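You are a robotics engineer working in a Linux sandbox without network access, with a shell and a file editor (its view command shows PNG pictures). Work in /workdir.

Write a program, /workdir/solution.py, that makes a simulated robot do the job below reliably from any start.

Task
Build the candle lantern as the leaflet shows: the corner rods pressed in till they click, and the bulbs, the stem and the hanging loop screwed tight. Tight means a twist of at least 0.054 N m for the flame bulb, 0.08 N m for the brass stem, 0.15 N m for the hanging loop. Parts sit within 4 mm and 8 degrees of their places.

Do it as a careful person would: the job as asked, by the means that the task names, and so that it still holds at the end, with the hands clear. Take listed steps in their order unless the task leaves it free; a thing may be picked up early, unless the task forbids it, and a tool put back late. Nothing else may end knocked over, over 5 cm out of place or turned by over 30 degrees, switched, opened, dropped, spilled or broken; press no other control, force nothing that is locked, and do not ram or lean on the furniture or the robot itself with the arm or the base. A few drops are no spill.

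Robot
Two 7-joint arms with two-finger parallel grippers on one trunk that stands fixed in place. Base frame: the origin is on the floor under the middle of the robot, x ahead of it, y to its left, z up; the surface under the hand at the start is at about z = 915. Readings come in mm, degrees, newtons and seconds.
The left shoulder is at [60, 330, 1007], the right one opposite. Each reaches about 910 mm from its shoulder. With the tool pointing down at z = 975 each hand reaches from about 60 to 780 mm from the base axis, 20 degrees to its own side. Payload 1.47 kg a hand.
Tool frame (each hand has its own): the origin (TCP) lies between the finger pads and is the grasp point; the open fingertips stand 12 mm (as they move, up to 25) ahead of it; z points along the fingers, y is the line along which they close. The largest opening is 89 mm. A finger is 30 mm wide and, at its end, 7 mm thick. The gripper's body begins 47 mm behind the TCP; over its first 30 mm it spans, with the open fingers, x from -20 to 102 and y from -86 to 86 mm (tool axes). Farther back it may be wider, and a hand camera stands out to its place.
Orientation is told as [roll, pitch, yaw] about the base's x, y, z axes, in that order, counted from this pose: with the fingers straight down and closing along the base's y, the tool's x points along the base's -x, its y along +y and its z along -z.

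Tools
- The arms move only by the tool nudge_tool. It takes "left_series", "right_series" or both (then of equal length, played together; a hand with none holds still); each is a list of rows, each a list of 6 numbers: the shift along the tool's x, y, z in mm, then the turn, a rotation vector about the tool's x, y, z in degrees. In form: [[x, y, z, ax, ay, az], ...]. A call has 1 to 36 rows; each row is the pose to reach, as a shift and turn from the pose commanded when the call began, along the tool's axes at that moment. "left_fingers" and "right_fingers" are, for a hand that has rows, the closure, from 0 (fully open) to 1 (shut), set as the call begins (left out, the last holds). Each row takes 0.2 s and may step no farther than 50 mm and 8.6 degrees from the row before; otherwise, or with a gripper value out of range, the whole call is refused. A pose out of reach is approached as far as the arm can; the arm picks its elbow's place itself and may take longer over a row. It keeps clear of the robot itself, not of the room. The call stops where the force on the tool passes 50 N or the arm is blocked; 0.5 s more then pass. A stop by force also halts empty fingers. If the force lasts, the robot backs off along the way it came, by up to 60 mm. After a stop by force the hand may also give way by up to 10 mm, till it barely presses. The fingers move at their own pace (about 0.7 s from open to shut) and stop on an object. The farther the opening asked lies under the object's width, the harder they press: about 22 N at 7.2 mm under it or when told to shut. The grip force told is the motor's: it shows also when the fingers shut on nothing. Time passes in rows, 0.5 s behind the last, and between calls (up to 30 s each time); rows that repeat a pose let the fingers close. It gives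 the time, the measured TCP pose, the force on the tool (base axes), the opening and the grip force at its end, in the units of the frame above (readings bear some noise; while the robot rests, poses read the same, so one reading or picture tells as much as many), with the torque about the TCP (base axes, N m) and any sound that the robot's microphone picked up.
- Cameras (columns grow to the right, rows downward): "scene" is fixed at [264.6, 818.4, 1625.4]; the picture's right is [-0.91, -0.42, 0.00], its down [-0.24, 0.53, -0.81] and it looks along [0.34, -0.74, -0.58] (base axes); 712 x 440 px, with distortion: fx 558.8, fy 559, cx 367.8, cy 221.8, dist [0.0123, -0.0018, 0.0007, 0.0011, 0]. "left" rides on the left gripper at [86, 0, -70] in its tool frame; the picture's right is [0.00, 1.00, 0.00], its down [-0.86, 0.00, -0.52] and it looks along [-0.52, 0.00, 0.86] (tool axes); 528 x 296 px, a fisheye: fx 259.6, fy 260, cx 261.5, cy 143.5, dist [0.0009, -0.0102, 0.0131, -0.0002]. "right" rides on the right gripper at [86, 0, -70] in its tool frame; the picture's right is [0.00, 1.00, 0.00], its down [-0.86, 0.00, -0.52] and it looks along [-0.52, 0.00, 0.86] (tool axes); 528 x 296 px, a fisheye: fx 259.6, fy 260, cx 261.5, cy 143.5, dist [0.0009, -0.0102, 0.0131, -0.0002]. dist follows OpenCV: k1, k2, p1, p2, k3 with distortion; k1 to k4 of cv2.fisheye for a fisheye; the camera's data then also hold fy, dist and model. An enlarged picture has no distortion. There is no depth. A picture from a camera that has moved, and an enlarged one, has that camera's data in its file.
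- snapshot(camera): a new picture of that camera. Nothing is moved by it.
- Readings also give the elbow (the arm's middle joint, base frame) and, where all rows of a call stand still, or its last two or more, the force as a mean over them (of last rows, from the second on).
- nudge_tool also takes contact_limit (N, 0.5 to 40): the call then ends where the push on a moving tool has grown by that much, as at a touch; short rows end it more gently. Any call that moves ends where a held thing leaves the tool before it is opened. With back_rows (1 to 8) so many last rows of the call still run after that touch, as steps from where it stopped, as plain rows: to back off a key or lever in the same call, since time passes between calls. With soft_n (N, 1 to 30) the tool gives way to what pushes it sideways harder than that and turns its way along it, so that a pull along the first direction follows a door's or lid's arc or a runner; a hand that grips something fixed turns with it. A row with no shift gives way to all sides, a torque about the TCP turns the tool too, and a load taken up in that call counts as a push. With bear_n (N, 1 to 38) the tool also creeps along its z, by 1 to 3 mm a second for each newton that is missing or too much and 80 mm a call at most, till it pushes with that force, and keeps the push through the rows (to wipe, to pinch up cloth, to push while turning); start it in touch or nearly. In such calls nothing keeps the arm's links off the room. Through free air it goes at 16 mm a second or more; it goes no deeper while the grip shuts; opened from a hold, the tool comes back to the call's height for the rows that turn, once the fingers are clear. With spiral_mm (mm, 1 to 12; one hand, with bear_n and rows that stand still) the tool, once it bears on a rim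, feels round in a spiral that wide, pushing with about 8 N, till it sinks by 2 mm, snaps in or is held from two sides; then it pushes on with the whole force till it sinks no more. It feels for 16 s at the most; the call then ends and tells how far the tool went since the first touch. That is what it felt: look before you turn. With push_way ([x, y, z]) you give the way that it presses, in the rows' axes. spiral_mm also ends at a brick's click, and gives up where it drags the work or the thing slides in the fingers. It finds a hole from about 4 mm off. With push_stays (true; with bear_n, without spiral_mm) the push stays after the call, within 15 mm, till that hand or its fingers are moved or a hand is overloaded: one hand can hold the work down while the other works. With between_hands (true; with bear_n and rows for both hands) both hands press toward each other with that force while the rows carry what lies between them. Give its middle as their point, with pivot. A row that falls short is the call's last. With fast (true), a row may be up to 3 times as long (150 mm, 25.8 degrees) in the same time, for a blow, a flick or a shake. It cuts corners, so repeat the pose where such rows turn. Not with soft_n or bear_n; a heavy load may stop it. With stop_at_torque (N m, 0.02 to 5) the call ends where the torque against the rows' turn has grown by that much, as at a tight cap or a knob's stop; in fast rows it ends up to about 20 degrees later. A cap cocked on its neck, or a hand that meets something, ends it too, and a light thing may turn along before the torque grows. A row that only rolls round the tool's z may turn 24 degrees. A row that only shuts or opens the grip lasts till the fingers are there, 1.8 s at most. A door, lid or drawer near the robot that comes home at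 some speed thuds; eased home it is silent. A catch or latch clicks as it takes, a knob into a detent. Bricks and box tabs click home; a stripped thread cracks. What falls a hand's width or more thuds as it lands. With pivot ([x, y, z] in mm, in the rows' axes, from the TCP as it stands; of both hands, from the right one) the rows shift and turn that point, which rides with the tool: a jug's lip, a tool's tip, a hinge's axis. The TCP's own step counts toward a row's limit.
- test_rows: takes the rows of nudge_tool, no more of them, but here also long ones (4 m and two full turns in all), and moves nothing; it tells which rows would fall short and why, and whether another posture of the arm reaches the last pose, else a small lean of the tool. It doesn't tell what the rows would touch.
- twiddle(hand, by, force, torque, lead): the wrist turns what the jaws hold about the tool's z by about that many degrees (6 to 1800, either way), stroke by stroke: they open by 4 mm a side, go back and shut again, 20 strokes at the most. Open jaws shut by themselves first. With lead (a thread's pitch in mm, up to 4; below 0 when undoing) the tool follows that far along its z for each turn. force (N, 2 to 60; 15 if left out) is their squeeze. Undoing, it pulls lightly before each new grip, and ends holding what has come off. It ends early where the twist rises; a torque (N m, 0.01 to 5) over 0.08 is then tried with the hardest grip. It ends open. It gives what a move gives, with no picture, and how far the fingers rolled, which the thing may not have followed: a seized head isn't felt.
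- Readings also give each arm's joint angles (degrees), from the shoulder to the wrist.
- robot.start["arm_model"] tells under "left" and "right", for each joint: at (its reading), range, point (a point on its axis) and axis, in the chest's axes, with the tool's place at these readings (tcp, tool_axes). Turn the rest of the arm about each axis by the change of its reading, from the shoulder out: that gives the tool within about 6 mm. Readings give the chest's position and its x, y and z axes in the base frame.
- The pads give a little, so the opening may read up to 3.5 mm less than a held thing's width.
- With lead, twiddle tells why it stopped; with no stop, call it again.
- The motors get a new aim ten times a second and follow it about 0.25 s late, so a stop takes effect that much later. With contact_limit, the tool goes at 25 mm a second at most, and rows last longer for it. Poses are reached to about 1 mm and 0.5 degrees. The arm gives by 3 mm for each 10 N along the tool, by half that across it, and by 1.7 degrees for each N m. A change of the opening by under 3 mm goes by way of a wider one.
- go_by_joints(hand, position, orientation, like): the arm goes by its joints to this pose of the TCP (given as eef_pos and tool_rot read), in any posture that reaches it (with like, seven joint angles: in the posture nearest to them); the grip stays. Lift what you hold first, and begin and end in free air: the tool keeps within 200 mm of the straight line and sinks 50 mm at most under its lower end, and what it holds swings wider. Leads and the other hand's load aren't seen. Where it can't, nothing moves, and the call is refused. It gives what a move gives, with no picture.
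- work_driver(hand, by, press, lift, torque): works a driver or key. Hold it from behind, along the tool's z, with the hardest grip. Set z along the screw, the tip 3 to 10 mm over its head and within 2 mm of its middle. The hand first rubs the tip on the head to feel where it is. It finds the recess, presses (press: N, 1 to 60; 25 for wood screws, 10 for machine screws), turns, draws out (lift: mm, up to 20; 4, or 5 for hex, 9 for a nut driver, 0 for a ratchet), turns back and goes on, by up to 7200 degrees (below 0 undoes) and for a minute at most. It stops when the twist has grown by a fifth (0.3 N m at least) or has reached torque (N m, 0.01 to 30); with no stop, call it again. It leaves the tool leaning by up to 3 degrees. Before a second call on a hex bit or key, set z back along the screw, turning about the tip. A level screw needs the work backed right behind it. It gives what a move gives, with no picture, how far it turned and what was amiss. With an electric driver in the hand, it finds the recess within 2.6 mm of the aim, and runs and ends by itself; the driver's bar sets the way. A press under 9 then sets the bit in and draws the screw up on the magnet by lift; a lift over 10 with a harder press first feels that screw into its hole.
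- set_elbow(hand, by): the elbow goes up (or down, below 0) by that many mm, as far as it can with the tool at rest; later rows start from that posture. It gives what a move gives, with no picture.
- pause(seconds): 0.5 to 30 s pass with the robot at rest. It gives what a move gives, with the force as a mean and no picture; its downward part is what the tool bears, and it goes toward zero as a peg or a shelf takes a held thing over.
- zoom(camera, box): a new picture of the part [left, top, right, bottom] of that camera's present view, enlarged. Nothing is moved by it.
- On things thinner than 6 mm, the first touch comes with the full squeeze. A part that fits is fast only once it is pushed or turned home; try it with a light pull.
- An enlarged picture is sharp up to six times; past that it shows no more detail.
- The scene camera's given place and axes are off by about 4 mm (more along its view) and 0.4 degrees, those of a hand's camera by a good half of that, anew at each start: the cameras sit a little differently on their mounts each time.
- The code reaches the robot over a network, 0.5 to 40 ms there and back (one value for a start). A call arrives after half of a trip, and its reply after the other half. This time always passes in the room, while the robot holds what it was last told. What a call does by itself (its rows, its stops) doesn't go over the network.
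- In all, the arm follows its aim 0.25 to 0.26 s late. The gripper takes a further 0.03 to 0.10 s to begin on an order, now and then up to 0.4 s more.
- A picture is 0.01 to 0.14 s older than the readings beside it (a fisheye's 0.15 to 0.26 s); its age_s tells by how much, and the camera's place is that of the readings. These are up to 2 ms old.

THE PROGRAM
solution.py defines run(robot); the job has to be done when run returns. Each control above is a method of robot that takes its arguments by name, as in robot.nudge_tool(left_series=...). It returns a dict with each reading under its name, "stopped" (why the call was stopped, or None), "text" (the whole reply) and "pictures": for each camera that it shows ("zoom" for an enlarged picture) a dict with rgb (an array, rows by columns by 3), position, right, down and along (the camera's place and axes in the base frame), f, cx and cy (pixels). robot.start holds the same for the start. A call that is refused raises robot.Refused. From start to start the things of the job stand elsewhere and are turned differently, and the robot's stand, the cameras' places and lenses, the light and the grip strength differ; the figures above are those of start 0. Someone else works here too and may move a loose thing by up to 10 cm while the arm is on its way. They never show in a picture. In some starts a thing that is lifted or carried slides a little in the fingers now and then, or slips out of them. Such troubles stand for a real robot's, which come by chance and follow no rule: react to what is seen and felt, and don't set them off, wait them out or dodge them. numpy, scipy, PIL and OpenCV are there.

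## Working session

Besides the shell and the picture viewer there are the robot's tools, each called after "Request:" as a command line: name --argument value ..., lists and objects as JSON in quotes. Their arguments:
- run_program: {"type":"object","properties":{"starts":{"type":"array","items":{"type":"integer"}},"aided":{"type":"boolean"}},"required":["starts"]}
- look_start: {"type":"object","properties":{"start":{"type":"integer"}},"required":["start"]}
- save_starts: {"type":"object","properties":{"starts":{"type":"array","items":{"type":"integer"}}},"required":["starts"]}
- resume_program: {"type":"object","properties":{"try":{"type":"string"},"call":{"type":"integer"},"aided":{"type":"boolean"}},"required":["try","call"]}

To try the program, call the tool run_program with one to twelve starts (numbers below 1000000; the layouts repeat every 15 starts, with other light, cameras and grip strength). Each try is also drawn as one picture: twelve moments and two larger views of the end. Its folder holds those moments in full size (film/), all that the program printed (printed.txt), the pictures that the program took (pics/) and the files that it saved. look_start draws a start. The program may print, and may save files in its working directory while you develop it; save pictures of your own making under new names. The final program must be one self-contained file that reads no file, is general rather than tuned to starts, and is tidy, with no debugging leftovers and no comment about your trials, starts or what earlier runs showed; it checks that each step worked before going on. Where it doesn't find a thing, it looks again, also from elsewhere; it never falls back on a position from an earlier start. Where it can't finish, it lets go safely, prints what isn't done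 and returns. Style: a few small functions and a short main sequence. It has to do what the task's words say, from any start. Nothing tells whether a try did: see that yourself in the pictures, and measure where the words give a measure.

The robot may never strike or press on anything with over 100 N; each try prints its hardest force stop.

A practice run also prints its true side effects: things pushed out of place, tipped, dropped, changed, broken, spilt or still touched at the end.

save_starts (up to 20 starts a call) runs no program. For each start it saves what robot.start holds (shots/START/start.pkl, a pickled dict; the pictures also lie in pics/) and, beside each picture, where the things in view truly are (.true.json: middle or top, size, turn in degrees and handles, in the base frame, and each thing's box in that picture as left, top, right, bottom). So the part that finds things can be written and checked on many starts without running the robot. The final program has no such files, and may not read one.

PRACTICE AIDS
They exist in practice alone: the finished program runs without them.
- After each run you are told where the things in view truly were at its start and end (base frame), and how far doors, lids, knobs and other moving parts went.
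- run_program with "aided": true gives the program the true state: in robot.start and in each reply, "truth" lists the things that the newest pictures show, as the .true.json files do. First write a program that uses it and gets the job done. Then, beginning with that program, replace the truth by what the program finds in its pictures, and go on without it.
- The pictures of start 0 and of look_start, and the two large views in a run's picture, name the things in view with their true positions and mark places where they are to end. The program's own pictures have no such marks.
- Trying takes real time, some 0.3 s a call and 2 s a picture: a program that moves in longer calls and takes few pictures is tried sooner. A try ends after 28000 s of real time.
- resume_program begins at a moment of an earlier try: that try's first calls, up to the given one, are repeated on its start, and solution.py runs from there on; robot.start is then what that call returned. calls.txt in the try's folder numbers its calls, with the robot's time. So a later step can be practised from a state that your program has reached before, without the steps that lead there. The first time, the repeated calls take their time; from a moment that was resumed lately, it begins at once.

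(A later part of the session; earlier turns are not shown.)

```bash
cd /workdir && cat src/f_find.py src/h_pick.py
```

```text
# ---------------------------------------------------------------- finding things

AREA = np.array([(270.0, 860.0), (-450.0, 600.0)])
SURVEY = {"left": ((410, 50, 125), (690, 50, 125), (690, 360, 125), (410, 360, 100), (410, 360, -100), (690, 360, -125)),
          "right": ((410, -260, -100), (690, -260, -125), (690, 50, -125), (410, 50, -125), (410, -260, 100), (690, -260, 125))}
SMALL_PARTS = [SPACER, *[SLEEVE] * 4, *[BULB] * 4, ROSETTE, LOOP]
LYING = {SLEEVE: 90, BULB: 96, SPACER: 90, LOOP: 97, ROD: 90, STEM: 90}


def survey(bench):
    """Pictures of the whole table, each place from several sides."""
    return [hand.view((x, y, TABLE + 10), 220, winding, 0, 440) for hand in bench.hands for x, y, winding in SURVEY[hand.side]]


def resting(shape, tilt):
    """The shape tipped by an angle, at rest on the plane z = 0 with its middle over the origin."""
    pose = spin(y=tilt) @ shift(z=-shape.middle[2])
    return shift(z=-carry(pose, shape.cloud)[:, 2].min()) @ pose if tilt else np.eye(4)


def stances(shape, tilt, step, within=180):
    """The shape at rest in a tilt, turned about the vertical in steps that move its rim by about two of `step`."""
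    period = min(360 if tilt else shape.period, 2 * within)
    count = max(1, int(period * np.radians(shape.radius) / (2.2 * step)))
    return [spin(z=period * (k / count - 0.5)) @ resting(shape, tilt) for k in range(count)]


def confirm(shape, pose, pictures, others, freedom=ON_TABLE):
    """The pose that the pictures agree on, and how well they show the shape there."""
    probes = carry(pose, shape.skin[::8])
    views = [picture for picture in pictures if picture.shows(probes, others).mean() > 0.5]
    if not views:
        return pose, 0.0
    pose = fit(shape, pose, views, freedom, others=others, spans=(6, 4, 2.5, 1.5))[0]
    shares = sorted(fit(shape, pose, [view], (2, 2, 0, 0, 0, 2), others=others, spans=(3, 2, 1.2))[1] for view in views)
    return pose, 0.5 * shares[-1] + 0.5 * sum(shares) / (len(shares) + 0.2)


def find_large(shape, pictures, others, area=AREA, step=6.0, within=180):
    """The one thing of a large shape, or None."""
    found = scan(shape, stances(shape, 0, step, within), pictures, area, step, others)
    found = [(score, *confirm(shape, pose, pictures, others)) for score, pose in found[:3] if score > 0.7 * found[0][0]]
    score, pose, share = max(found, key=lambda item: item[0] + item[2], default=(0, None, 0))
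    log("large", shape.name, round(score, 2), round(share, 2), pose)  #DBG
    return Thing(shape, pose) if score + share > 0.7 else None


def sightings(shape, tilt, pictures, others, area, count):
    """The best places for a shape at rest in one tilt, clear of the other things: (merit, thing)."""
    relief, result = Relief(others), []
    found = scan(shape, stances(shape, tilt, 2.5), pictures, area, 2.5, others)
    for score, pose in [item for item in found if relief.top(carry(item[1], shape.middle)) < TABLE + 12][:count]:
        pose, share = confirm(shape, pose, pictures, others, (10, 10, 4 * (tilt > 0), 0, 0, 10))
        result.append((score + share - 0.1 * (tilt > 0), Thing(shape, pose)))
    return result


def inspect(bench, thing, others):
    """Looks at a doubtful or lying thing from two sides and from close by; tells whether it is there."""
    shape, hand = thing.shape, bench.nearest(thing.middle)
    pictures = [hand.view(thing.middle, shape.radius + 25, winding, 0, 200) for winding in (55, -55)]
    floor = carry(thing.pose, shape.cloud)[:, 2].min() - TABLE
    guesses = [shift(z=height - floor) @ thing.pose for height in (range(0, 25, 4) if thing.lying else [0])]
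    freedom = (3, 3, 3, 2, 2, 3) if thing.lying else (3, 3, 1.5, 0, 0, 3)
    pose, share = max((fit(shape, pin_down(shape, guess, pictures[0], 14, others)[0], pictures, freedom, others=others) for guess in guesses),
                      key=lambda item: item[1])
    log("inspect", shape.name, pose, round(share, 2), show=(pictures[1], [(shape, pose)]))  #DBG
    thing.pose = pose
    return share > 0.55


def choose(seen, wanted, accept):
    """The best of the sightings that are accepted: no two in one place, and of each shape at most as many as `wanted` lists."""
    chosen, wanted = [], list(wanted)
    for merit, thing in sorted(seen, key=lambda item: -item[0]):
        if thing.shape in wanted and all(norm(thing.middle - other.middle) > 20 for other in chosen) and accept(merit, thing):
            wanted.remove(thing.shape)
            chosen.append(thing)
    return chosen


def find_small(bench, wanted, pictures, others, area=AREA):
    """Loose parts on the table, standing or lying."""
    seen = [item for shape in set(wanted) for item in sightings(shape, 0, pictures, others, area, wanted.count(shape) + 4)]
    sure = choose(seen, wanted, lambda merit, _: merit > 1.2)
    for shape in set(wanted) & set(LYING):
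        if missing := wanted.count(shape) - sum(thing.shape is shape for thing in sure):
            seen += sightings(shape, LYING[shape], pictures, others, area, missing + 5)
    log("small", [(thing.shape.name, round(merit, 2), *thing.middle[:2].round(), round(lean(thing.pose))) for merit, thing in sorted(seen, key=lambda item: -item[0]) if merit > 0.7][:14])  #DBG
    return choose(seen, wanted, lambda merit, thing: (merit > 1.2 and not thing.lying) or (merit > 0.7 and inspect(bench, thing, others)))


def search(bench, thing):
    """Finds a thing that is not where it was, first round that place and then on the whole table; tells whether it did."""
    def find(pictures, area):
        if thing.shape in (BASE, CROSS, TOP):
            return find_large(thing.shape, pictures, others, area)
        return next(iter(find_small(bench, [thing.shape], pictures, others, area)), None)

    place, others = np.r_[thing.middle[:2], TABLE + 10], [other for other in bench.besides(thing) if other.root is not thing]
    near = [bench.nearest(place).view(place, 140 + thing.shape.radius, winding, 0, 380) for winding in (110, 0, -110)]
    found = find(near, place[:2, None] + (-130, 130)) or find(survey(bench), AREA)
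    if found:
        alike = [found.pose @ spin(z=turn) for turn in range(0, 360, thing.shape.period or 360)]
        thing.pose = max(alike, key=lambda pose: pose[:3, 0] @ thing.pose[:3, 0])
    return bool(found)


def supply(bench, shape):
    """The loose parts of a shape; where none is known, the table is searched for one."""
    if not bench.stock(shape):
        bench.loose += find_small(bench, [shape], survey(bench), bench.things)
    if not bench.stock(shape):
        raise Trouble(f"no {shape.name} was found")
    return bench.stock(shape)


def calibrate(hand):
    """Measures, on the open fingertips, how the hand's camera sits on its mount."""
    for winding in (None, 60, -60):
        if winding:
            hand.view(hand.shoulder * (0, 0.4, 0) + (450, 0, TABLE), 100, winding, 0, 400)
        tool, picture = hand.pose, hand.look(hand.pose[:3, 3], 70)
        picture.blockers = []
        seen = snap(Fingertips, [tool], picture, tool[:3, :3].T, 7.7, 0.7)
        seen, share = fit(Fingertips, seen, [picture], (3, 3, 3, 0.1, 0.1, 0.1), tool[:3, :3], tool[:3, 3], spans=(1.6, 1, 0.7, 0.5))
        log("mount", hand.side, twist(inv(tool) @ seen), round(share, 2))  #DBG
        if share > 0.8:
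            hand.camera = inv(seen) @ picture.pose
            return
    raise Trouble(f"the {hand.side} camera could not be calibrated")


def find_large_things(bench, pictures):
    """Finds the leaflet, the racks and the large parts."""
    wide = [hand.view((830, 130, TABLE + 90), 420, winding, -15, 520) for hand, winding in zip(bench.hands[::-1], (-140, 140))]
    found = [find_large(LEAFLET, wide, [], ((680, 940), (-150, 450)), 8, 30)]
    for shape, within in ((BASE, 180), (FULL_RACK, 40), (CROSS, 180), (TOP, 180), (BULB_RACK, 40)):
        found.append(find_large(shape, pictures, [thing for thing in found if thing], within=within))
    if None in found[:5]:
        raise Trouble("the leaflet, the rod rack and the large parts were not all found")
    leaflet, base, rack, cross, top, bulb_rack = found
    fence = Thing(FENCE, shift(0, max(cross.middle[1], top.middle[1]) + 170, TABLE))
    bench.fixtures = [leaflet, fence, Thing(ROD_RACK, rack.pose), *[bulb_rack] * bool(bulb_rack)]
    bench.loose = [base, cross, top, *[Thing(shape, rack.pose @ hole) for shape, hole in zip([ROD] * 4 + [STEM], ROD_HOLES)]]


def take_stock(bench):
    """Finds everything on the table and calibrates both cameras."""
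    pictures = survey(bench)
    find_large_things(bench, pictures)
    base, _, top = bench.loose[:3]
    as_pictured = [Thing(*thing) for thing in bench.things]
    for hand in bench.hands[::-1]:
        if not (calibrate(hand, base) or any(search(bench, thing) and calibrate(hand, thing) for thing in (base, top, base))):
            raise Trouble(f"the {hand.side} camera could not be calibrated")
    for picture in pictures:
        picture.pose = picture.hand.level @ picture.given @ picture.hand.mount
    for thing in bench.besides(base, top)[2:]:
        thing.pose = confirm(thing.shape, thing.pose, pictures, bench.besides(thing), (4, 4, 0, 0, 0, 2))[0]
    bench.loose += find_small(bench, SMALL_PARTS, pictures, as_pictured)


# ---------------------------------------------------------------- taking and placing

@dataclass
class Grasp:
    """How a part is held: its width, the height on it where the pads close, how far the fingertips reach past that,
    the lowest height that they may reach, and the room to each side of the open fingers."""
    width: float
    waist: float
    depth: float
    floor: float = 2.0
    room: float = 8.0


GRASPS = {BASE: Grasp(12, 40, 14), SPACER: Grasp(29, 15, 10), CROSS: Grasp(26, 25, 7, 18, 4.5), SLEEVE: Grasp(22, 32, 12),
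          BULB: Grasp(23.5, 26, 9), ROD: Grasp(12, 116, 16), STEM: Grasp(14, 132, 10), TOP: Grasp(28, 57, 4, 53),
          ROSETTE: Grasp(35, 5, 4, 1.0), LOOP: Grasp(6, 33, 11, room=10)}
PECKS = [(0, 0), (2, 0), (-2, 0), (0, 2), (0, -2), (2.5, 2.5), (-2.5, -2.5), (2.5, -2.5), (-2.5, 2.5), (0, 0)]


def grasp_pose(thing, heading, tilt):
    """The tool pose that holds a thing; heading and tilt are counted in the thing's own frame."""
    grasp, tip = GRASPS[thing.shape], fingertip(GRASPS[thing.shape].width)
    pose = thing.pose @ aimed((0, 0, grasp.waist), heading, tilt)
    pose = pose @ shift(np.clip(24 * pose[2, 0], -8, 8), 0, grasp.depth - tip)
    lowest = carry(pose, [(-15.5, 0, tip), (15.5, 0, tip)])[:, 2].min()
    floor = carry(thing.pose, thing.shape.cloud)[:, 2].min() + (2 if thing.lying else grasp.floor)
    return shift(z=max(floor - lowest, 0)) @ pose


def ways_to_hold(thing):
    """The headings and tilts in which the fingers may close on a thing."""
    if not thing.lying:
        return itertools.product(range(0, 360, thing.shape.period or 15), (0, 6, -6, 12, -12, 20, -20, 28, -28, 36, -36, 45))
    upward = bearing(thing.pose[2, :2])
    return [(upward + turn, sign * tilt) for turn, sign in ((0, -1), (180, 1)) for tilt in (40, 50, 60, 75, 90)]


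def ease(hand, pose, opening, lift, relief, own=None):
    """How comfortably a hand works at a pose: mostly the gap that it keeps. Below zero it cannot.
    The fingertips may come close to what the `own` relief shows."""
    slack, (_, _, winding) = hand.slack(shift(z=lift) @ pose), hand.bearings(pose)
    if min(slack, hand.slack(pose)) < 6 or abs(winding) > 155 or pose[2, 2] > 0.05:
        return -1.0
    points = hand.bulk(pose, opening)
    ahead = carry(inv(pose), points)[:, 2] > fingertip(opening) - 30
    gap = min(relief.gap(points), 16) if own is None else min(relief.gap(points), own.gap(points[~ahead]) + 4, 16)
    return gap if gap < 0 else 2 + gap + min(slack, 40) / 20 - abs(winding) / 100


def best_seating(hand, shape, grip, seats, lift, reliefs):
    """The handiest tool pose that puts a held shape on one of the seats, in any turn that fits: (ease, pose, seat's number)."""
    goals = [(seat @ spin(z=turn) @ inv(grip), number) for number, seat in enumerate(seats) for turn in range(0, 360, shape.period or 15)]
    return max(((ease(hand, goal, GRASPS[shape].width + 10, lift, *reliefs), goal, number) for goal, number in goals), key=lambda item: item[0])


def plan(bench, things, seats, lift, host=None, obstacles=None):
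    """The best way to take one of the things to one of the seats: (merit, hand, thing, heading, tilt). Lying things go first."""
    options, placing = [(-1.0, None, None, 0, 0)], {}
    for thing in things:
        grasp, others = GRASPS[thing.shape], obstacles or bench.besides(thing)
        at_pick = Relief(others), Relief([thing])
        at_seat = Relief([other for other in others if other is not host]), Relief([host] if host else [])
        for hand, (heading, tilt) in itertools.product(bench.hands, ways_to_hold(thing)):
            pose, way = grasp_pose(thing, heading, tilt), (hand, tilt, thing.lying)
            taking = ease(hand, pose, grasp.width + 2 * grasp.room, 45, *at_pick)
            if taking > 0 and way not in placing:
                placing[way] = best_seating(hand, thing.shape, inv(pose) @ thing.pose, seats, lift, at_seat)[0]
            if taking > 0 and placing[way] > 0:
                merit = 40 - 100 / (2 + taking) - 60 / (2 + placing[way]) - abs(tilt) / 6 - 2 * bool(tilt) + 25 * thing.lying
                failures = sum(norm(twist(inv(pose) @ failed)[3:]) < 40 for failed in thing.failed_grasps)
                options.append((max(merit, 0.1) * 0.7 ** failures, hand, thing, heading, tilt))
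    return max(options, key=lambda option: option[0])


def locate(hand, thing, reach=12.0):
    """Measures a loose thing's pose anew from where the hand is."""
    others = [other for other in hand.bench.besides(thing) if norm(other.middle - thing.middle) < 250]
    picture = hand.look(thing.middle, thing.shape.radius + reach + 5)
    tipping = 1.5 if thing.shape in (ROD, STEM) else 0
    pose, _ = pin_down(thing.shape, thing.pose, picture, reach, others)
    pose, share = fit(thing.shape, pose, [picture], (3, 3, 0.7, tipping, tipping, 3), others=others)
    log("locate", thing.shape.name, pose, round(share, 2), pose[:2, 3] - thing.pose[:2, 3], show=(picture, [(thing.shape, pose)]))  #DBG
    if share < 0.45:
        raise Trouble(f"the {thing.shape.name} is not where it was", thing)
    thing.pose = pose


def close_on(hand, thing, goal):
    """Lowers the open fingers to the goal and shuts them; tells whether they hold the thing. For a flat one they feel for the table."""
    grasp = GRASPS[thing.shape]
    past = 6 if grasp.floor < 2 else 0
    above = hand.descend(shift(z=-past) @ goal, *((3, 3) if past else (5, 5))) - past
    log(" at grasp", round(above, 1), hand.read("ft_force"))  #DBG
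    if above > 4.5:
        return False
    hand.settle(shift(z=above + 2.5 if past else max(above - 0.5, 0)) @ goal, 2)
    hand.grip(max(grasp.width - 10, 0))
    return abs(hand.opening - grasp.width) < 4 and hand.read("grip_force") > 10


def take(bench, things, seats, lift, host=None):
    """Looks at one of the loose things from close by, grips it so that it can go to one of the seats, and lifts it. Gives the hand."""
    merit, hand, thing, heading, tilt = plan(bench, things, seats, lift, host)
    log("plan", things[0].shape.name, round(merit, 1), hand and hand.side, heading, tilt, thing and thing.pose)  #DBG
    if not hand:
        raise Trouble(f"no hand can take the {things[0].shape.name} to its place", things[0])
    grasp = GRASPS[thing.shape]
    opening, planned = grasp.width + 2 * grasp.room, grasp_pose(thing, heading, tilt)
    above = carry(thing.pose, thing.shape.cloud)[:, 2].max() - carry(planned, (0, 0, fingertip(opening)))[2] + 15.5 * abs(planned[2, 0]) + 6
    thing.failed_grasps.append(planned)
    hand.travel(hand.leaned(shift(z=above + 25) @ planned), max(opening, 60))
    locate(hand, thing)
    if not thing.shape.period:
        heading = bearing(thing.pose[:3, :3].T @ planned[:3, :3] @ spin(y=-tilt)[:3, 0])
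    goal = grasp_pose(thing, heading, tilt)
    hand.slide(hand.leaned(shift(z=above) @ goal, 4), opening=opening)
    hand.settle(shift(z=min(above, 45)) @ goal)
    if not close_on(hand, thing, goal):
        log("no grip", hand.opening, hand.read("grip_force"), hand.pose[:3, 3] - goal[:3, 3])  #DBG
        hand.grip(opening)
        raise Trouble(f"the fingers did not close on the {thing.shape.name}")
    grip = inv(hand.pose) @ thing.pose
    log("took", thing.shape.name, hand.side, round(tilt), "o", hand.opening, "g", hand.read("grip_force"), grip[:3, 3])  #DBG
    grip[1, 3] -= carry(grip, (0, 0, grasp.waist))[1]
    hand.load, hand.origin = Thing(thing.shape, grip), thing
    bench.loose.remove(thing)
    thing.failed_grasps.pop()
    hand.lift(45, 12)
    check_load(hand)
    return hand


def holds(hand):
    return hand.read("grip_force") > 5 and hand.opening > GRASPS[hand.load.shape].width - 5


def check_load(hand):
    if not holds(hand):
        raise Trouble(f"the {hand.load.shape.name} slipped out of the fingers")


def measure_load(hand, pictures):
    """Finds how the held thing sits in the fingers now: it may have slid or swung between the pads."""
    shape, axes = hand.load.shape, hand.pose[:3, :3]
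    held = hand.pose @ hand.load.pose
    waist = carry(held, (0, 0, GRASPS[shape].waist))
    pose = snap(shape, [held], pictures[0], axes.T[1:2], 3, 0.5)
    pose, share = fit(shape, pose, pictures, (1, 1, 0.7, 0.7, 1, 0.7), axes, waist)
    if share < 0.7:
        swung = [moved(pose, np.r_[0, 0, 0, angle * axes[:, 1]], waist) for angle in np.arange(-12, 12.1, 1.5)]
        slid = fit(shape, snap(shape, swung, pictures[0], axes.T[::2], 10, 1), pictures, (4, 1, 4, 0.7, 4, 0.7), axes, waist)
        log(" slid?", round(share, 2), round(slid[1], 2), np.r_[axes.T @ (carry(slid[0], (0, 0, GRASPS[shape].waist)) - waist), axes.T @ twist(slid[0] @ inv(held))[3:]])  #DBG
        pose, share = slid if slid[1] > share + 0.15 else (pose, share)
    log("load", shape.name, np.r_[axes.T @ (carry(pose, (0, 0, GRASPS[shape].waist)) - waist), axes.T @ twist(pose @ inv(held))[3:]], round(share, 2), show=(pictures[0], [(shape, pose)]))  #DBG
    hand.load.pose = inv(hand.pose) @ pose


def ensemble(host, things):
    """One shape for a host with the parts that sit on it."""
    parts = [solid.at(thing.seat) for thing in things if thing.host is host for solid in thing.shape.solids]
    return Shape(host.shape.name, host.shape.solids + parts, host.shape.period)


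def locate_host(hand, host, pictures):
    """Measures the pose of the lantern's base or cross anew. The cross can only turn on the base."""
    sight = ensemble(host, hand.bench.lantern)
    others = [thing for thing in hand.bench.lantern if host not in (thing, thing.host)]
    others += [(hand.load.shape, hand.pose @ hand.load.pose)] if hand.load else []
    pose, _ = pin_down(sight, host.pose, pictures[0], 7, others)
    pose, share = fit(sight, pose, pictures, (3, 3, 1.5, 0.3, 0.3, 2), others=others)
    log("host", sight.name, pose, round(share, 2), twist(inv(host.pose) @ pose), show=(pictures[0], [(sight, pose)], others))  #DBG
    if share < 0.4:
        raise Trouble(f"the {host.shape.name} is not where it was", host.root)
    host.root.pose = shift(*(pose - host.pose)[:3, 3]) @ host.root.pose
    host.pose = pose


def line_up(hand, host, seats, entry):
    """Carries the held thing over one of the seats on the host and looks at both. Gives the tool pose that seats it, and the seat."""
    bench, shape = hand.bench, hand.load.shape
    reliefs = Relief(bench.besides(host)), Relief([host])
    _, goal, number = best_seating(hand, shape, hand.load.pose, [host.pose @ seat for seat in seats], entry + 8, reliefs)
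    turned_seat = inv(host.pose) @ goal @ hand.load.pose
    hand.travel(hand.leaned(shift(z=entry + 22) @ goal, 4))
    check_load(hand)
    held = hand.pose @ hand.load.pose
    pictures = [hand.look(carry(held, shape.middle), shape.radius + 12), hand.look(carry(host.pose @ turned_seat, (0, 0, entry)), host.shape.radius * 0.85)]
    if shape in (ROD, STEM):
        pictures.append(hand.look(held[:3, 3], 40))
    measure_load(hand, pictures if shape in (ROD, STEM) else pictures[:1])
    locate_host(hand, host, pictures[1:] + pictures[:1])
    target = host.pose @ turned_seat
    if not shape.period:
        target = target @ spin(z=bearing((inv(target) @ hand.pose @ hand.load.pose)[:3, 0]))
    return target @ inv(hand.load.pose), seats[number]


def lower(hand, goal, entry, feel):
    """Lowers the held thing toward its seat and presses it home; gives how far short of the seat it stays.
    With `feel` it feels round for the way in where it lands on a rim."""
    def short():
        return hand.pose[2, 3] - goal[2, 3]

    hand.settle(shift(z=entry + 3) @ goal, 5)
    hand.descend(shift(z=-3) @ goal)
    log(" down", (hand.pose - goal)[:3, 3], hand.read("ft_force"))  #DBG
    while (before := short()) > 1.5 and holds(hand):
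        hand.press(12 if entry > 10 else 7, min(int(before / 3) + 5, 36), soft_n=2)
        log(" bear", (hand.pose - goal)[:3, 3], hand.read("ft_force"))  #DBG
        if feel and short() > max(before - 3, entry - 5):
            feel = hand.press(12, 3, spiral_mm=4)
            log(" spiral", (hand.pose - goal)[:3, 3], hand.read("ft_force"))  #DBG
        if short() > before - 1.5:
            break
    check_load(hand)
    return short()


def insert(hand, goal, entry):
    """Puts the held thing on its seat, trying a little to each side where it does not go in."""
    highest = 0.0
    for number, (x, y) in enumerate(PECKS):
        short = lower(hand, shift(*(x * goal[:2, 0] + y * goal[:2, 1])) @ goal, entry, feel=entry > 10 and not number)
        if short < min(3.0, entry / 2) or short < min(highest - 3, 5):
            return
        highest = max(highest, short)
        hand.slide(shift(z=entry + 3 - short) @ hand.aim, 12)
    raise Trouble(f"the {hand.load.shape.name} did not go into its place")


def let_go(hand):
    """Opens the fingers and draws the hand back."""
    width, hand.load = GRASPS[hand.load.shape].width, None
    hand.grip(width + 10)
    hand.lift(50)


def set_down(hand, pose):
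    """Puts the held thing on the table at a pose."""
    bench, thing = hand.bench, hand.origin
    _, goal, _ = best_seating(hand, thing.shape, hand.load.pose, [pose], 45, [Relief(bench.things)])
    hand.travel(hand.leaned(shift(z=40) @ goal, 4))
    check_load(hand)
    hand.settle(shift(z=33 if thing.shape in (ROD, STEM) else 15) @ goal)
    if hand.descend(shift(z=-6) @ goal, np.clip(4 - hand.read("ft_force")[2], 4, 20), 4) > 13:
        raise Trouble(f"the {thing.shape.name} met something where it was to be put down")
    log("set down", thing.shape.name, hand.pose @ hand.load.pose, hand.read("ft_force"))  #DBG
    thing.pose = goal @ hand.load.pose
    bench.loose.append(thing)
    let_go(hand)


def move(bench, thing, site):
    """Moves a loose thing to another place on the table."""
    hand = take(bench, [thing], [site], 45)
    set_down(hand, site)
    locate(hand, thing)
```

```bash
cd /workdir && cat src/i_steps.py build.py dbg.py dev.py
```

```text
# ---------------------------------------------------------------- screwing

@dataclass
class Thread:
    """How far a part sinks and turns till it is tight, the twist that it needs and gets (N m), and the height of the TCP on it."""
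    sink: float
    angle: float
    needs: float
    gets: float
    height: float


def come_over(bench, thing, height, opening):
    """Brings an upright hand round a part of the lantern, its TCP at a height on the part's axis. Gives the hand."""
    def goal():
        point = carry(thing.pose, (0, 0, height))
        azimuth = bearing(point - hand.shoulder)
        return aimed(point, azimuth + (wrap(bearing(thing.pose[:3, 0]) - azimuth - 10, 180) + 10 if thing.shape is LOOP else 0))

    point = carry(thing.pose, (0, 0, height + 25))
    hand = max(bench.hands, key=lambda hand: min(hand.slack(aimed(point, 0)), 30) + 5 * (hand is bench.at_work))
    clear = thing.shape.high[2] - height + fingertip(opening) + 5
    hand.travel(hand.leaned(shift(z=clear + 10) @ goal(), 4), opening)
    locate_host(hand, thing.host, [hand.look(thing.middle, 0.85 * thing.host.shape.radius)])
    hand.settle(hand.leaned(shift(z=clear) @ goal(), 4))
    if hand.descend(goal()) > 4:
        raise Trouble(f"the fingers met something beside the {thing.shape.name}")
    hand.settle(goal())
    return hand


def twiddle(hand, thread):
    """Screws a round part in; gives the angle turned, and whether it ended tight."""
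    turned = 0.0
    for _ in range(4):
        text = hand.act("twiddle", by=thread.angle + 200, force=15, torque=thread.gets, lead=min(360 * thread.sink / thread.angle, 4))["text"]
        turned += sum(abs(float(angle)) for angle in re.findall(r"fingers rolled: (-?[\d.]+)", text))
        slipped = re.search(r"slip, at about ([\d.]+)", text)
        if "stopped:" in text:
            return turned, "rose to the torque" in text or bool(slipped and float(slipped[1]) > 1.2 * thread.needs)
    return turned, False


def cinch(hand, torque):
    """Turns on in small steps till the twist, as the mean of some readings, is reached; tells whether it was."""
    for _ in range(20):
        held = np.mean([hand.bench.call("pause", seconds=0.5)[f"{hand.side}_moment"][2] for _ in range(8)])
        log("  twist", round(held, 3), hand.pose, hand.opening, hand.read("ft_force"))  #DBG
        if held > torque:
            return True
        hand.follow([hand.aim @ spin(z=2)])
    return False


def wind(hand, thread):
    """Screws a flat part in by half turns, the fingers opening wide between them; gives the angle turned, and whether it ended tight."""
    turned, tight = 0.0, False
    for _ in range(18):
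        hand.grip(0)
        if hand.opening < 3:
            break
        winding = hand.bearings(hand.pose)[2]
        stroke = [hand.aim @ spin(z=angle) for angle in np.linspace(0, winding + 80, int((winding + 80) / 5) + 2)[1:]]
        stop = hand.follow(stroke, bear_n=3, stop_at_torque=0.1)
        log("stroke", stop and stop[:60], round(turned), hand.pose, hand.read("ft_force"), hand.read("moment"))  #DBG
        tight = bool(stop) and cinch(hand, thread.gets)
        turned += winding - hand.bearings(hand.pose)[2]
        if tight:
            break
        if hand.bearings(hand.pose)[2] < -60:
            hand.grip(50)
            hand.follow([hand.aim @ spin(z=-angle) for angle in (*range(20, 181, 20), 180)])
    hand.grip(50)
    return turned, tight


def tighten(bench, thing, thread, progress):
    """Screws a part that stands in its thread tight. `progress` lists the angles that it has been turned by."""
    hand = come_over(bench, thing, thread.height, 50 if thing.shape is LOOP else GRASPS[thing.shape].width + 16)
    turned, tight = (wind if thing.shape is LOOP else twiddle)(hand, thread)
    progress.append(turned)
    thing.seat = thing.seat @ spin(z=-turned)
    log("tight", thing.shape.name, tight, progress)  #DBG
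    if tight and sum(progress) < 0.5 * thread.angle and thing.shape is not LOOP:
        hand.act("twiddle", by=-sum(progress) - 30, force=15, torque=2 * thread.gets, lead=-360 * thread.sink / thread.angle)
        progress.clear()
        raise Trouble(f"the {thing.shape.name} jammed in its thread")
    if not tight:
        raise Trouble(f"the {thing.shape.name} did not come tight")
    thing.seat = thing.seat @ shift(z=-thread.sink)
    hand.lift(55)


# ---------------------------------------------------------------- the steps

@dataclass
class Step:
    """A step of the leaflet: the part, what it goes on, its seats there, how deep it goes in, and its thread if it has one."""
    shape: Shape
    host: Shape
    seats: list
    entry: float
    thread: Thread = None


def raised(places, height):
    return [place @ shift(z=height) for place in places]


CANDLE_STEPS = [Step(SPACER, BASE, [shift(z=9)], 62), Step(CROSS, BASE, [shift(z=31)], 40), Step(SLEEVE, CROSS, raised(SOCKETS, 15), 45),
                Step(BULB, CROSS, raised(SOCKETS, 55), 5, Thread(6, 880, 0.054, 0.1, 40))]
CAGE_STEPS = [Step(ROD, BASE, raised(CORNERS, 15.5), 15.5), Step(STEM, BASE, [shift(z=63.8)], 7, Thread(3.8, 1450, 0.08, 0.12, 147)),
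              Step(TOP, BASE, [shift(z=166.5)], 38)]
CROWN_STEPS = [Step(ROSETTE, BASE, [shift(z=226.5)], 18), Step(LOOP, BASE, [shift(z=238.3)], 5.7, Thread(4.3, 1550, 0.15, 0.21, 46))]


def free_site(bench, thing, cost, gap):
    """The cheapest place on the table where a thing keeps a gap from all others."""
    relief, foot = Relief(bench.besides(thing)), thing.shape.cloud[thing.shape.cloud[:, 2] < 9]
    layer = relief.layers[Relief.GAPS.index(gap)]
    places = [np.array([x, y, TABLE]) for x, y in itertools.product(range(350, 640, 5), range(-250, 400, 5))]
    for place in sorted(places, key=lambda place: cost(place) + 0.1 * norm(place - thing.pose[:3, 3])):
        for turn in sorted(range(-45, 45, 9), key=abs) if thing.shape is BASE else [0]:
            site = frame(place, (0, 0, bearing(thing.pose[:3, 0]) + turn))
            points = carry(site, foot)
            if points[:, 0].min() > 310 and layer[relief.cells(points)].max() < TABLE:
                return site
    raise Trouble(f"there is no free place for the {thing.shape.name}")


def spans(bench, place):
    """How far a place is from the left and from the right shoulder."""
    return [norm((place - hand.shoulder)[:2]) for hand in bench.hands]


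def place_base(bench):
    """Sets the base where an upright hand can reach the top of the finished lantern."""
    def cost(place):
        left, right = spans(bench, place)
        return 3 * max(min(left, right) - 520, 0) + max(right - 560, 0) + 0.5 * max(left - 560, 0)

    base = bench.stock(BASE)[0]
    if min(spans(bench, base.pose[:3, 3])) > 530:
        move(bench, base, free_site(bench, base, cost, 12))
    bench.loose.remove(base)
    bench.lantern.append(base)


def make_room(bench):
    """Moves the parts that go on last to a handier place, if the cage would keep the hands from them."""
    def cost(place):
        return 3 * max(240 - norm(place - base.pose[:3, 3]), 0) + max(spans(bench, place)[side] - 520, 0)

    base = bench.lantern[0]
    side = bench.hands.index(bench.nearest(base.middle))
    by_then = bench.fixtures + bench.lantern + [Thing(step.shape, base.pose @ seat) for step in CAGE_STEPS for seat in step.seats]
    for step in CROWN_STEPS:
        for thing in bench.stock(step.shape):
            merit = 0 if thing.lying else plan(bench, [thing], [base.pose @ step.seats[0]], step.entry + 8, base, by_then)[0]
            log("room", thing.shape.name, round(merit, 1), norm(thing.middle - base.middle))  #DBG
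            if merit < 26.5:
                site = free_site(bench, thing, cost, 30)
                if plan(bench, [thing], [site], 45)[0] > max(merit + 2, 15):
                    move(bench, thing, site)


def click_home(hand, clicks):
    """Presses a rod till it has been heard to click."""
    for force in (12, 15, 18):
        if hand.bench.clicks == clicks:
            hand.press(force, 6, soft_n=2)
    if hand.bench.clicks == clicks:
        raise Trouble("the rod did not click")


def seen_in_place(bench, thing):
    """Whether a part is seen on its seat, from where the hand is or else from two other sides."""
    hand, others, radius = bench.at_work, bench.besides(thing), thing.shape.radius + 30
    for winding in (None, 70, -70):
        picture = hand.look(thing.middle, radius) if winding is None else hand.view(thing.middle, radius, winding, 0, 200)
        pose = snap(thing.shape, [thing.pose], picture, np.eye(3)[:2], 4, 1, others)
        pose, share = fit(thing.shape, pose, [picture], (2, 2, 2, 2, 2, 3), others=others)
        log("check", thing.shape.name, twist(inv(thing.pose) @ pose), round(share, 2), show=(picture, [(thing.shape, pose)], others))  #DBG
        if share > 0.5:
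            return True
    return False


def add_part(bench, step):
    """Puts one part of a step on a free seat; gives it as built in."""
    host = bench.built(step.host)[0]
    seats = [seat for seat in step.seats if all(norm((seat - thing.seat)[:2, 3]) > 10 for thing in bench.built(step.shape))]
    hand = take(bench, supply(bench, step.shape), [host.pose @ seat for seat in seats], step.entry + 8, host)
    goal, seat = line_up(hand, host, seats, step.entry)
    clicks = bench.clicks
    insert(hand, goal, step.entry)
    if step.shape is ROD:
        click_home(hand, clicks)
    turn = bearing((inv(host.pose @ seat) @ hand.pose @ hand.load.pose)[:3, 0]) if step.shape is LOOP else 0
    thing = Thing(step.shape, host.pose @ seat @ spin(z=turn), host)
    bench.lantern.append(thing)
    let_go(hand)
    if not seen_in_place(bench, thing):
        fallen = Thing(thing.shape, thing.pose)
        if search(bench, fallen):
            bench.lantern.remove(thing)
            bench.loose.append(fallen)
            raise Trouble(f"the {thing.shape.name} fell off the lantern")
        print(f"The {thing.shape.name} was felt to go into its place, but could not be seen there.")
    return thing


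def square_cross(bench):
    """Turns the cross, which has some play on its post, back to the middle of that play."""
    base, cross = bench.lantern[0], bench.built(CROSS)[0]
    for _ in range(3):
        hand = bench.at_work
        picture = hand.view(cross.middle, 100, 0, 0, 260)
        for host in (base, cross):
            locate_host(hand, host, [picture])
        skew = bearing(cross.seat[:3, 0])
        log("skew", round(skew, 1))  #DBG
        if abs(skew) < 2:
            return
        hand = come_over(bench, min(bench.built(BULB), key=lambda bulb: min(spans(bench, bulb.middle))), 40, 40)
        hand.grip(GRASPS[BULB].width - 4)
        hand.settle(moved(hand.pose, np.array([0, 0, 0, 0, 0, -skew]), cross.middle))
        hand.grip(40)
        hand.lift(55)


def empty_hands(bench):
    """Puts back what a hand still holds, counts what it lost as lying where it was taken, and draws the hand up."""
    for hand in bench.hands:
        if hand.load and holds(hand):
            set_down(hand, hand.origin.pose)
        elif hand.load:
            bench.loose.append(hand.origin)
            hand.load = None
        elif hand.read("grip_force") > 5:
            hand.grip(hand.opening + 16)
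    if bench.at_work and bench.at_work.pose[2, 3] < TABLE + 320:
        bench.at_work.lift(50)


def persist(bench, action, *arguments):
    """Does something; after any trouble it frees the hands, looks for what is missing and tries again."""
    trouble = None
    for _ in range(6):
        try:
            if trouble:
                print(f"Trying again: {trouble}.")
                empty_hands(bench)
                if trouble.missing and not search(bench, trouble.missing) and trouble.missing.shape in SMALL_PARTS:
                    bench.loose.remove(trouble.missing)
            return action(bench, *arguments)
        except Trouble as latest:
            log("TROUBLE", latest)  #DBG
            trouble = latest
    raise trouble


def carry_out(bench, steps, to_do):
    for step in steps:
        for _ in step.seats:
            thing = persist(bench, add_part, step)
            if step.thread:
                persist(bench, tighten, thing, step.thread, [])
            to_do.remove(step.shape.name)


def retire(bench):
    """Lets go safely and takes both hands away."""
    empty_hands(bench)
    for hand in sorted(bench.hands, key=lambda hand: hand is not bench.at_work):
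        hand.park()


def run(robot):
    bench = Bench(robot)
    to_do = [step.shape.name for step in CANDLE_STEPS + CAGE_STEPS + CROWN_STEPS for _ in step.seats]
    try:
        persist(bench, take_stock)
        persist(bench, place_base)
        persist(bench, make_room)
        carry_out(bench, CANDLE_STEPS, to_do)
        persist(bench, square_cross)
        for step in CROWN_STEPS:
            persist(bench, supply, step.shape)
        persist(bench, make_room)
        carry_out(bench, CAGE_STEPS + CROWN_STEPS, to_do)
        print("The lantern is built.")
    except Trouble as trouble:
        print(f"Gave up: {trouble}. Not done: {', '.join(to_do)}.")
    try:
        persist(bench, retire)
    except Trouble as trouble:
        print(f"The hands are not clear: {trouble}.")
import glob,sys,re
final=len(sys.argv)>1 and sys.argv[1]=='final'
s=''.join(open(f).read() for f in sorted(glob.glob('/workdir/src/*.py')))
if final: s=''.join(l for l in s.splitlines(True) if '#DBG' not in l)
else:
    s=s.replace('inv, norm = ',"import sys;sys.path.insert(0,'/workdir')\nfrom dbg import log,trace,os\ninv, norm = ",1)
    if len(sys.argv)>1: s+=open(sys.argv[1]).read()
open('/workdir/solution.py','w').write(s)
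import os,time,pickle
import numpy as np,cv2
STATE={'n':0,'t':0,'bench':None}
def fmt(v):
    if isinstance(v,np.ndarray) and v.ndim==0: v=float(v)
    if isinstance(v,np.ndarray) and v.shape==(4,4):
        return f"<{v[0,3]:.1f},{v[1,3]:.1f},{v[2,3]-915:.1f} y{np.degrees(np.arctan2(v[1,0],v[0,0])):.1f} l{np.degrees(np.arccos(np.clip(v[2,2],-1,1))):.1f}>"
    if isinstance(v,(np.ndarray,list,tuple)): return '['+' '.join(fmt(x) for x in v)+']'
    if isinstance(v,(float,np.floating)): return f'{v:.2f}'.rstrip('0').rstrip('.') if abs(v)<10 else f'{v:.1f}'.rstrip('0').rstrip('.')
    return str(v)
def log(*a,show=None):
    open('log.txt','a').write(f"{STATE['n']} {STATE['t']:.0f}s "+' '.join(fmt(x) for x in a)+'\n')
    if show:
        pic=show[0];im=pic.image.clip(0,255).astype(np.uint8)
        for (sh,po),col in zip(show[1],[(0,255,0),(255,0,255),(0,200,255)]*9):
            P,_=sh.outline(po,pic.eye,300+int(3*sh.radius));P=P[pic.shows(P,[o for o in (show[2] if len(show)>2 else []) if tuple(o)[0] is not sh])]
            for u in pic.project(P): cv2.circle(im,tuple((u*16).astype(int)),8,col,-1,cv2.LINE_AA,4)
        cv2.imwrite(f"o{STATE['n']:03d}_{a[0].strip()}.jpg",im[...,::-1])
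def trace(bench,name,args,r):
    STATE['n']+=1;STATE['t']=bench.reading['time'];STATE['bench']=bench
    x=' | '.join(l for l in r['text'].split('\n') if not l.startswith(('left_','right_','chest','time','left joints','right joints','stops so far')) and l.strip())
    x=x.replace("the force on the tool changed by as much as was asked; the commanded pose now lies on the row's line, as far along as the tool got",'touch')
    s=args.get('hand') or args.get('camera') or ('left' if 'left_series' in args else 'right' if 'right_series' in args else bench.at_work.side)
    R=bench.reading
    if s in('left','right'):
        open('trace.txt','a').write(f"{STATE['n']} {R['time']} {name} {s} rows={len(args.get(s+'_series',[]))} {({k:v for k,v in args.items() if 'series' not in k})} p={R[s+'_eef_pos']} r={R[s+'_tool_rot']} F={R[s+'_ft_force']} M={R[s+'_moment']} o={R[s+'_opening']} g={R[s+'_grip_force']} J={R[s+'_joint angles']} {x if name!='zoom' else ''}\n")
    if name not in('zoom','set_elbow') and x and not x.endswith('touch'): log('   !',name,x[:260])
    if name=='zoom':
        h=[h for h in bench.hands if h.side==s]
        if h: pickle.dump((STATE['n'],s,h[0].pose,h[0].opening,h[0].camera,r.get('truth'),h[0].load and (h[0].load.shape.name,h[0].load.pose),[(t.shape.name,t.pose) for t in bench.things]),open('zooms.pkl','ab'))
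import glob,json,time,pickle,sys,os
def log(*a,**k):
    import dbg;print(" ".join(dbg.fmt(x) for x in a))
for _f in sorted(glob.glob('/workdir/src/*.py')): exec(compile(open(_f).read(),_f,'exec'))
from PIL import Image
np.set_printoptions(precision=2,suppress=True,linewidth=170)
def load(f,corr=np.eye(4)):
    d=json.load(open(f[:-4]+'.json'));d['rgb']=np.array(Image.open(f).convert('RGB'));G=np.eye(4);G[:3,:3]=np.array([d['right'],d['down'],d['along']]).T;G[:3,3]=d['position'];p=Picture(d,G@corr);p.given=G;p.rgb=d['rgb'];p.name=f;return p
def zooms(run): return [load(f) for f in sorted(glob.glob(f'/workdir/runs/{run}*/pics/*zoom.png'))]
def overlay(pic,items,s=1.0,n=500,others=()):
    im=cv2.resize(getattr(pic,'rgb',pic.image.astype(np.uint8)),None,fx=s,fy=s,interpolation=cv2.INTER_CUBIC)
    for sh,po in items:
        P,_=sh.outline(po,pic.eye,n);P=P[pic.shows(P,others)]
        for u in (pic.project(P)+.5)*s-.5: cv2.circle(im,tuple((u*16).astype(int)),8,(0,255,0),-1,cv2.LINE_AA,4)
    return im
def sheet(ims,out='/workdir/v/a.png',cols=3):
    h=max(i.shape[0] for i in ims);w=max(i.shape[1] for i in ims)
    ims=[np.pad(i,((0,h-i.shape[0]),(0,w-i.shape[1]),(0,0))) for i in ims]
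    while len(ims)%cols:ims.append(ims[0]*0)
    Image.fromarray(np.vstack([np.hstack(ims[i:i+cols]) for i in range(0,len(ims),cols)])).save(out)
def side(pc,o,w,h,s):
    d=np.array(o[:2])-pc.eye[:2];d/=np.linalg.norm(d);e=np.array([d[1],-d[0],0])
    u,z=np.meshgrid(np.arange(-w*s,w*s)/s,np.arange(h[1]*s,h[0]*s,-1)/s)
    P=np.array([o[0],o[1],915])+u[...,None]*e+z[...,None]*[0,0,1]
    g=pc.project(P).astype(np.float32);im=cv2.remap(pc.rgb,g[...,0],g[...,1],cv2.INTER_CUBIC)
    st=5 if s>4 else 20
    for k in range(h[0],h[1]):
        if k%st==0: cv2.line(im,(0,int((h[1]-k)*s)),(im.shape[1],int((h[1]-k)*s)),(0,160,255),1);cv2.putText(im,str(k),(2,int((h[1]-k)*s)-2),0,.4,(255,0,0))
    for k in range(-w,w):
        if k%st==0: cv2.line(im,(int((k+w)*s),0),(int((k+w)*s),im.shape[0]),(0,160,255),1)
    return im
def ray(pc,u): return pc.pose[:3,:3]@np.append((np.asarray(u,float)-pc.centre)/pc.focal,1)
def onz(pc,u,z):
    d=ray(pc,u);return pc.eye+d*(z-pc.eye[2])/d[2]
def tri(obs):
    M=np.zeros((3,3));b=np.zeros(3)
    for pc,u in obs:
        d=unit(ray(pc,u));m=np.eye(3)-np.outer(d,d);M+=m;b+=m@pc.eye
    return np.linalg.solve(M,b)
def Z(run):
    f=open(f'/workdir/runs/{run}/zooms.pkl','rb');o=[]
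    while 1:
        try:o.append(pickle.load(f))
        except EOFError:return o
SHAPES={s.name:s for s in (BASE,SPACER,CROSS,SLEEVE,BULB,ROD,STEM,TOP,ROSETTE,LOOP,ROD_RACK,BULB_RACK,LEAFLET)}
def true_near(tr,name,p):
    c=[t for t in tr or [] if name.split()[-1] in t['name']]
    return min(c,key=lambda t:norm(np.array(t['centre'])-p)) if c else None
def replay(run):
    zs=Z(run);fs=sorted(glob.glob(f'/workdir/runs/{run}/pics/*zoom.png'),key=lambda f:int(os.path.basename(f).split('_')[0]))
    return {z[0]:(z,f) for z,f in zip([z for z in zs],fs)} if len(zs)==len(fs) else print('count',len(zs),len(fs))
def pic_at(R,n):
    z,f=R[n];p=load(f);p.z=z
    if isinstance(z[4],tuple):
        p.tool=inv(z[4][0])@z[2];p.pose=p.tool@old_cam(R,z[1])
    else: p.tool=z[2];p.pose=z[2]@z[4]
    p.blockers=[(gripper(round(z[3])),p.tool)];return p
_C={}
def old_cam(R,side):
    z,f=next(R[k] for k in sorted(R) if R[k][0][1]==side)
    if f not in _C:
        p=load(f,);p.pose=CAMERA
        s=snap(Fingertips,[np.eye(4)],p,np.eye(3),7.7,.7);s,sh=fit(Fingertips,s,[p],(3,3,3,.1,.1,.1),spans=(1.6,1,.7,.5));assert sh>.85
        _C[f]=inv(s)@CAMERA
    return _C[f]
def calls(run):
    import ast;o={}
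    for l in open(f'/workdir/runs/{run}/trace.txt'):
        n=int(l.split()[0]);g=lambda k:np.array(ast.literal_eval(re.search(' '+k+r'=(\[.*?\])',l)[1]))
        P=frame(g('p'));P[:3,:3]=Rotation.from_euler('xyz',g('r'),degrees=True).as_matrix()*(-1,1,-1)
        o[n]=dict(pose=P,F=g('F'),M=g('M'),line=l,name=l.split()[2],side=l.split()[3])
    return o
```

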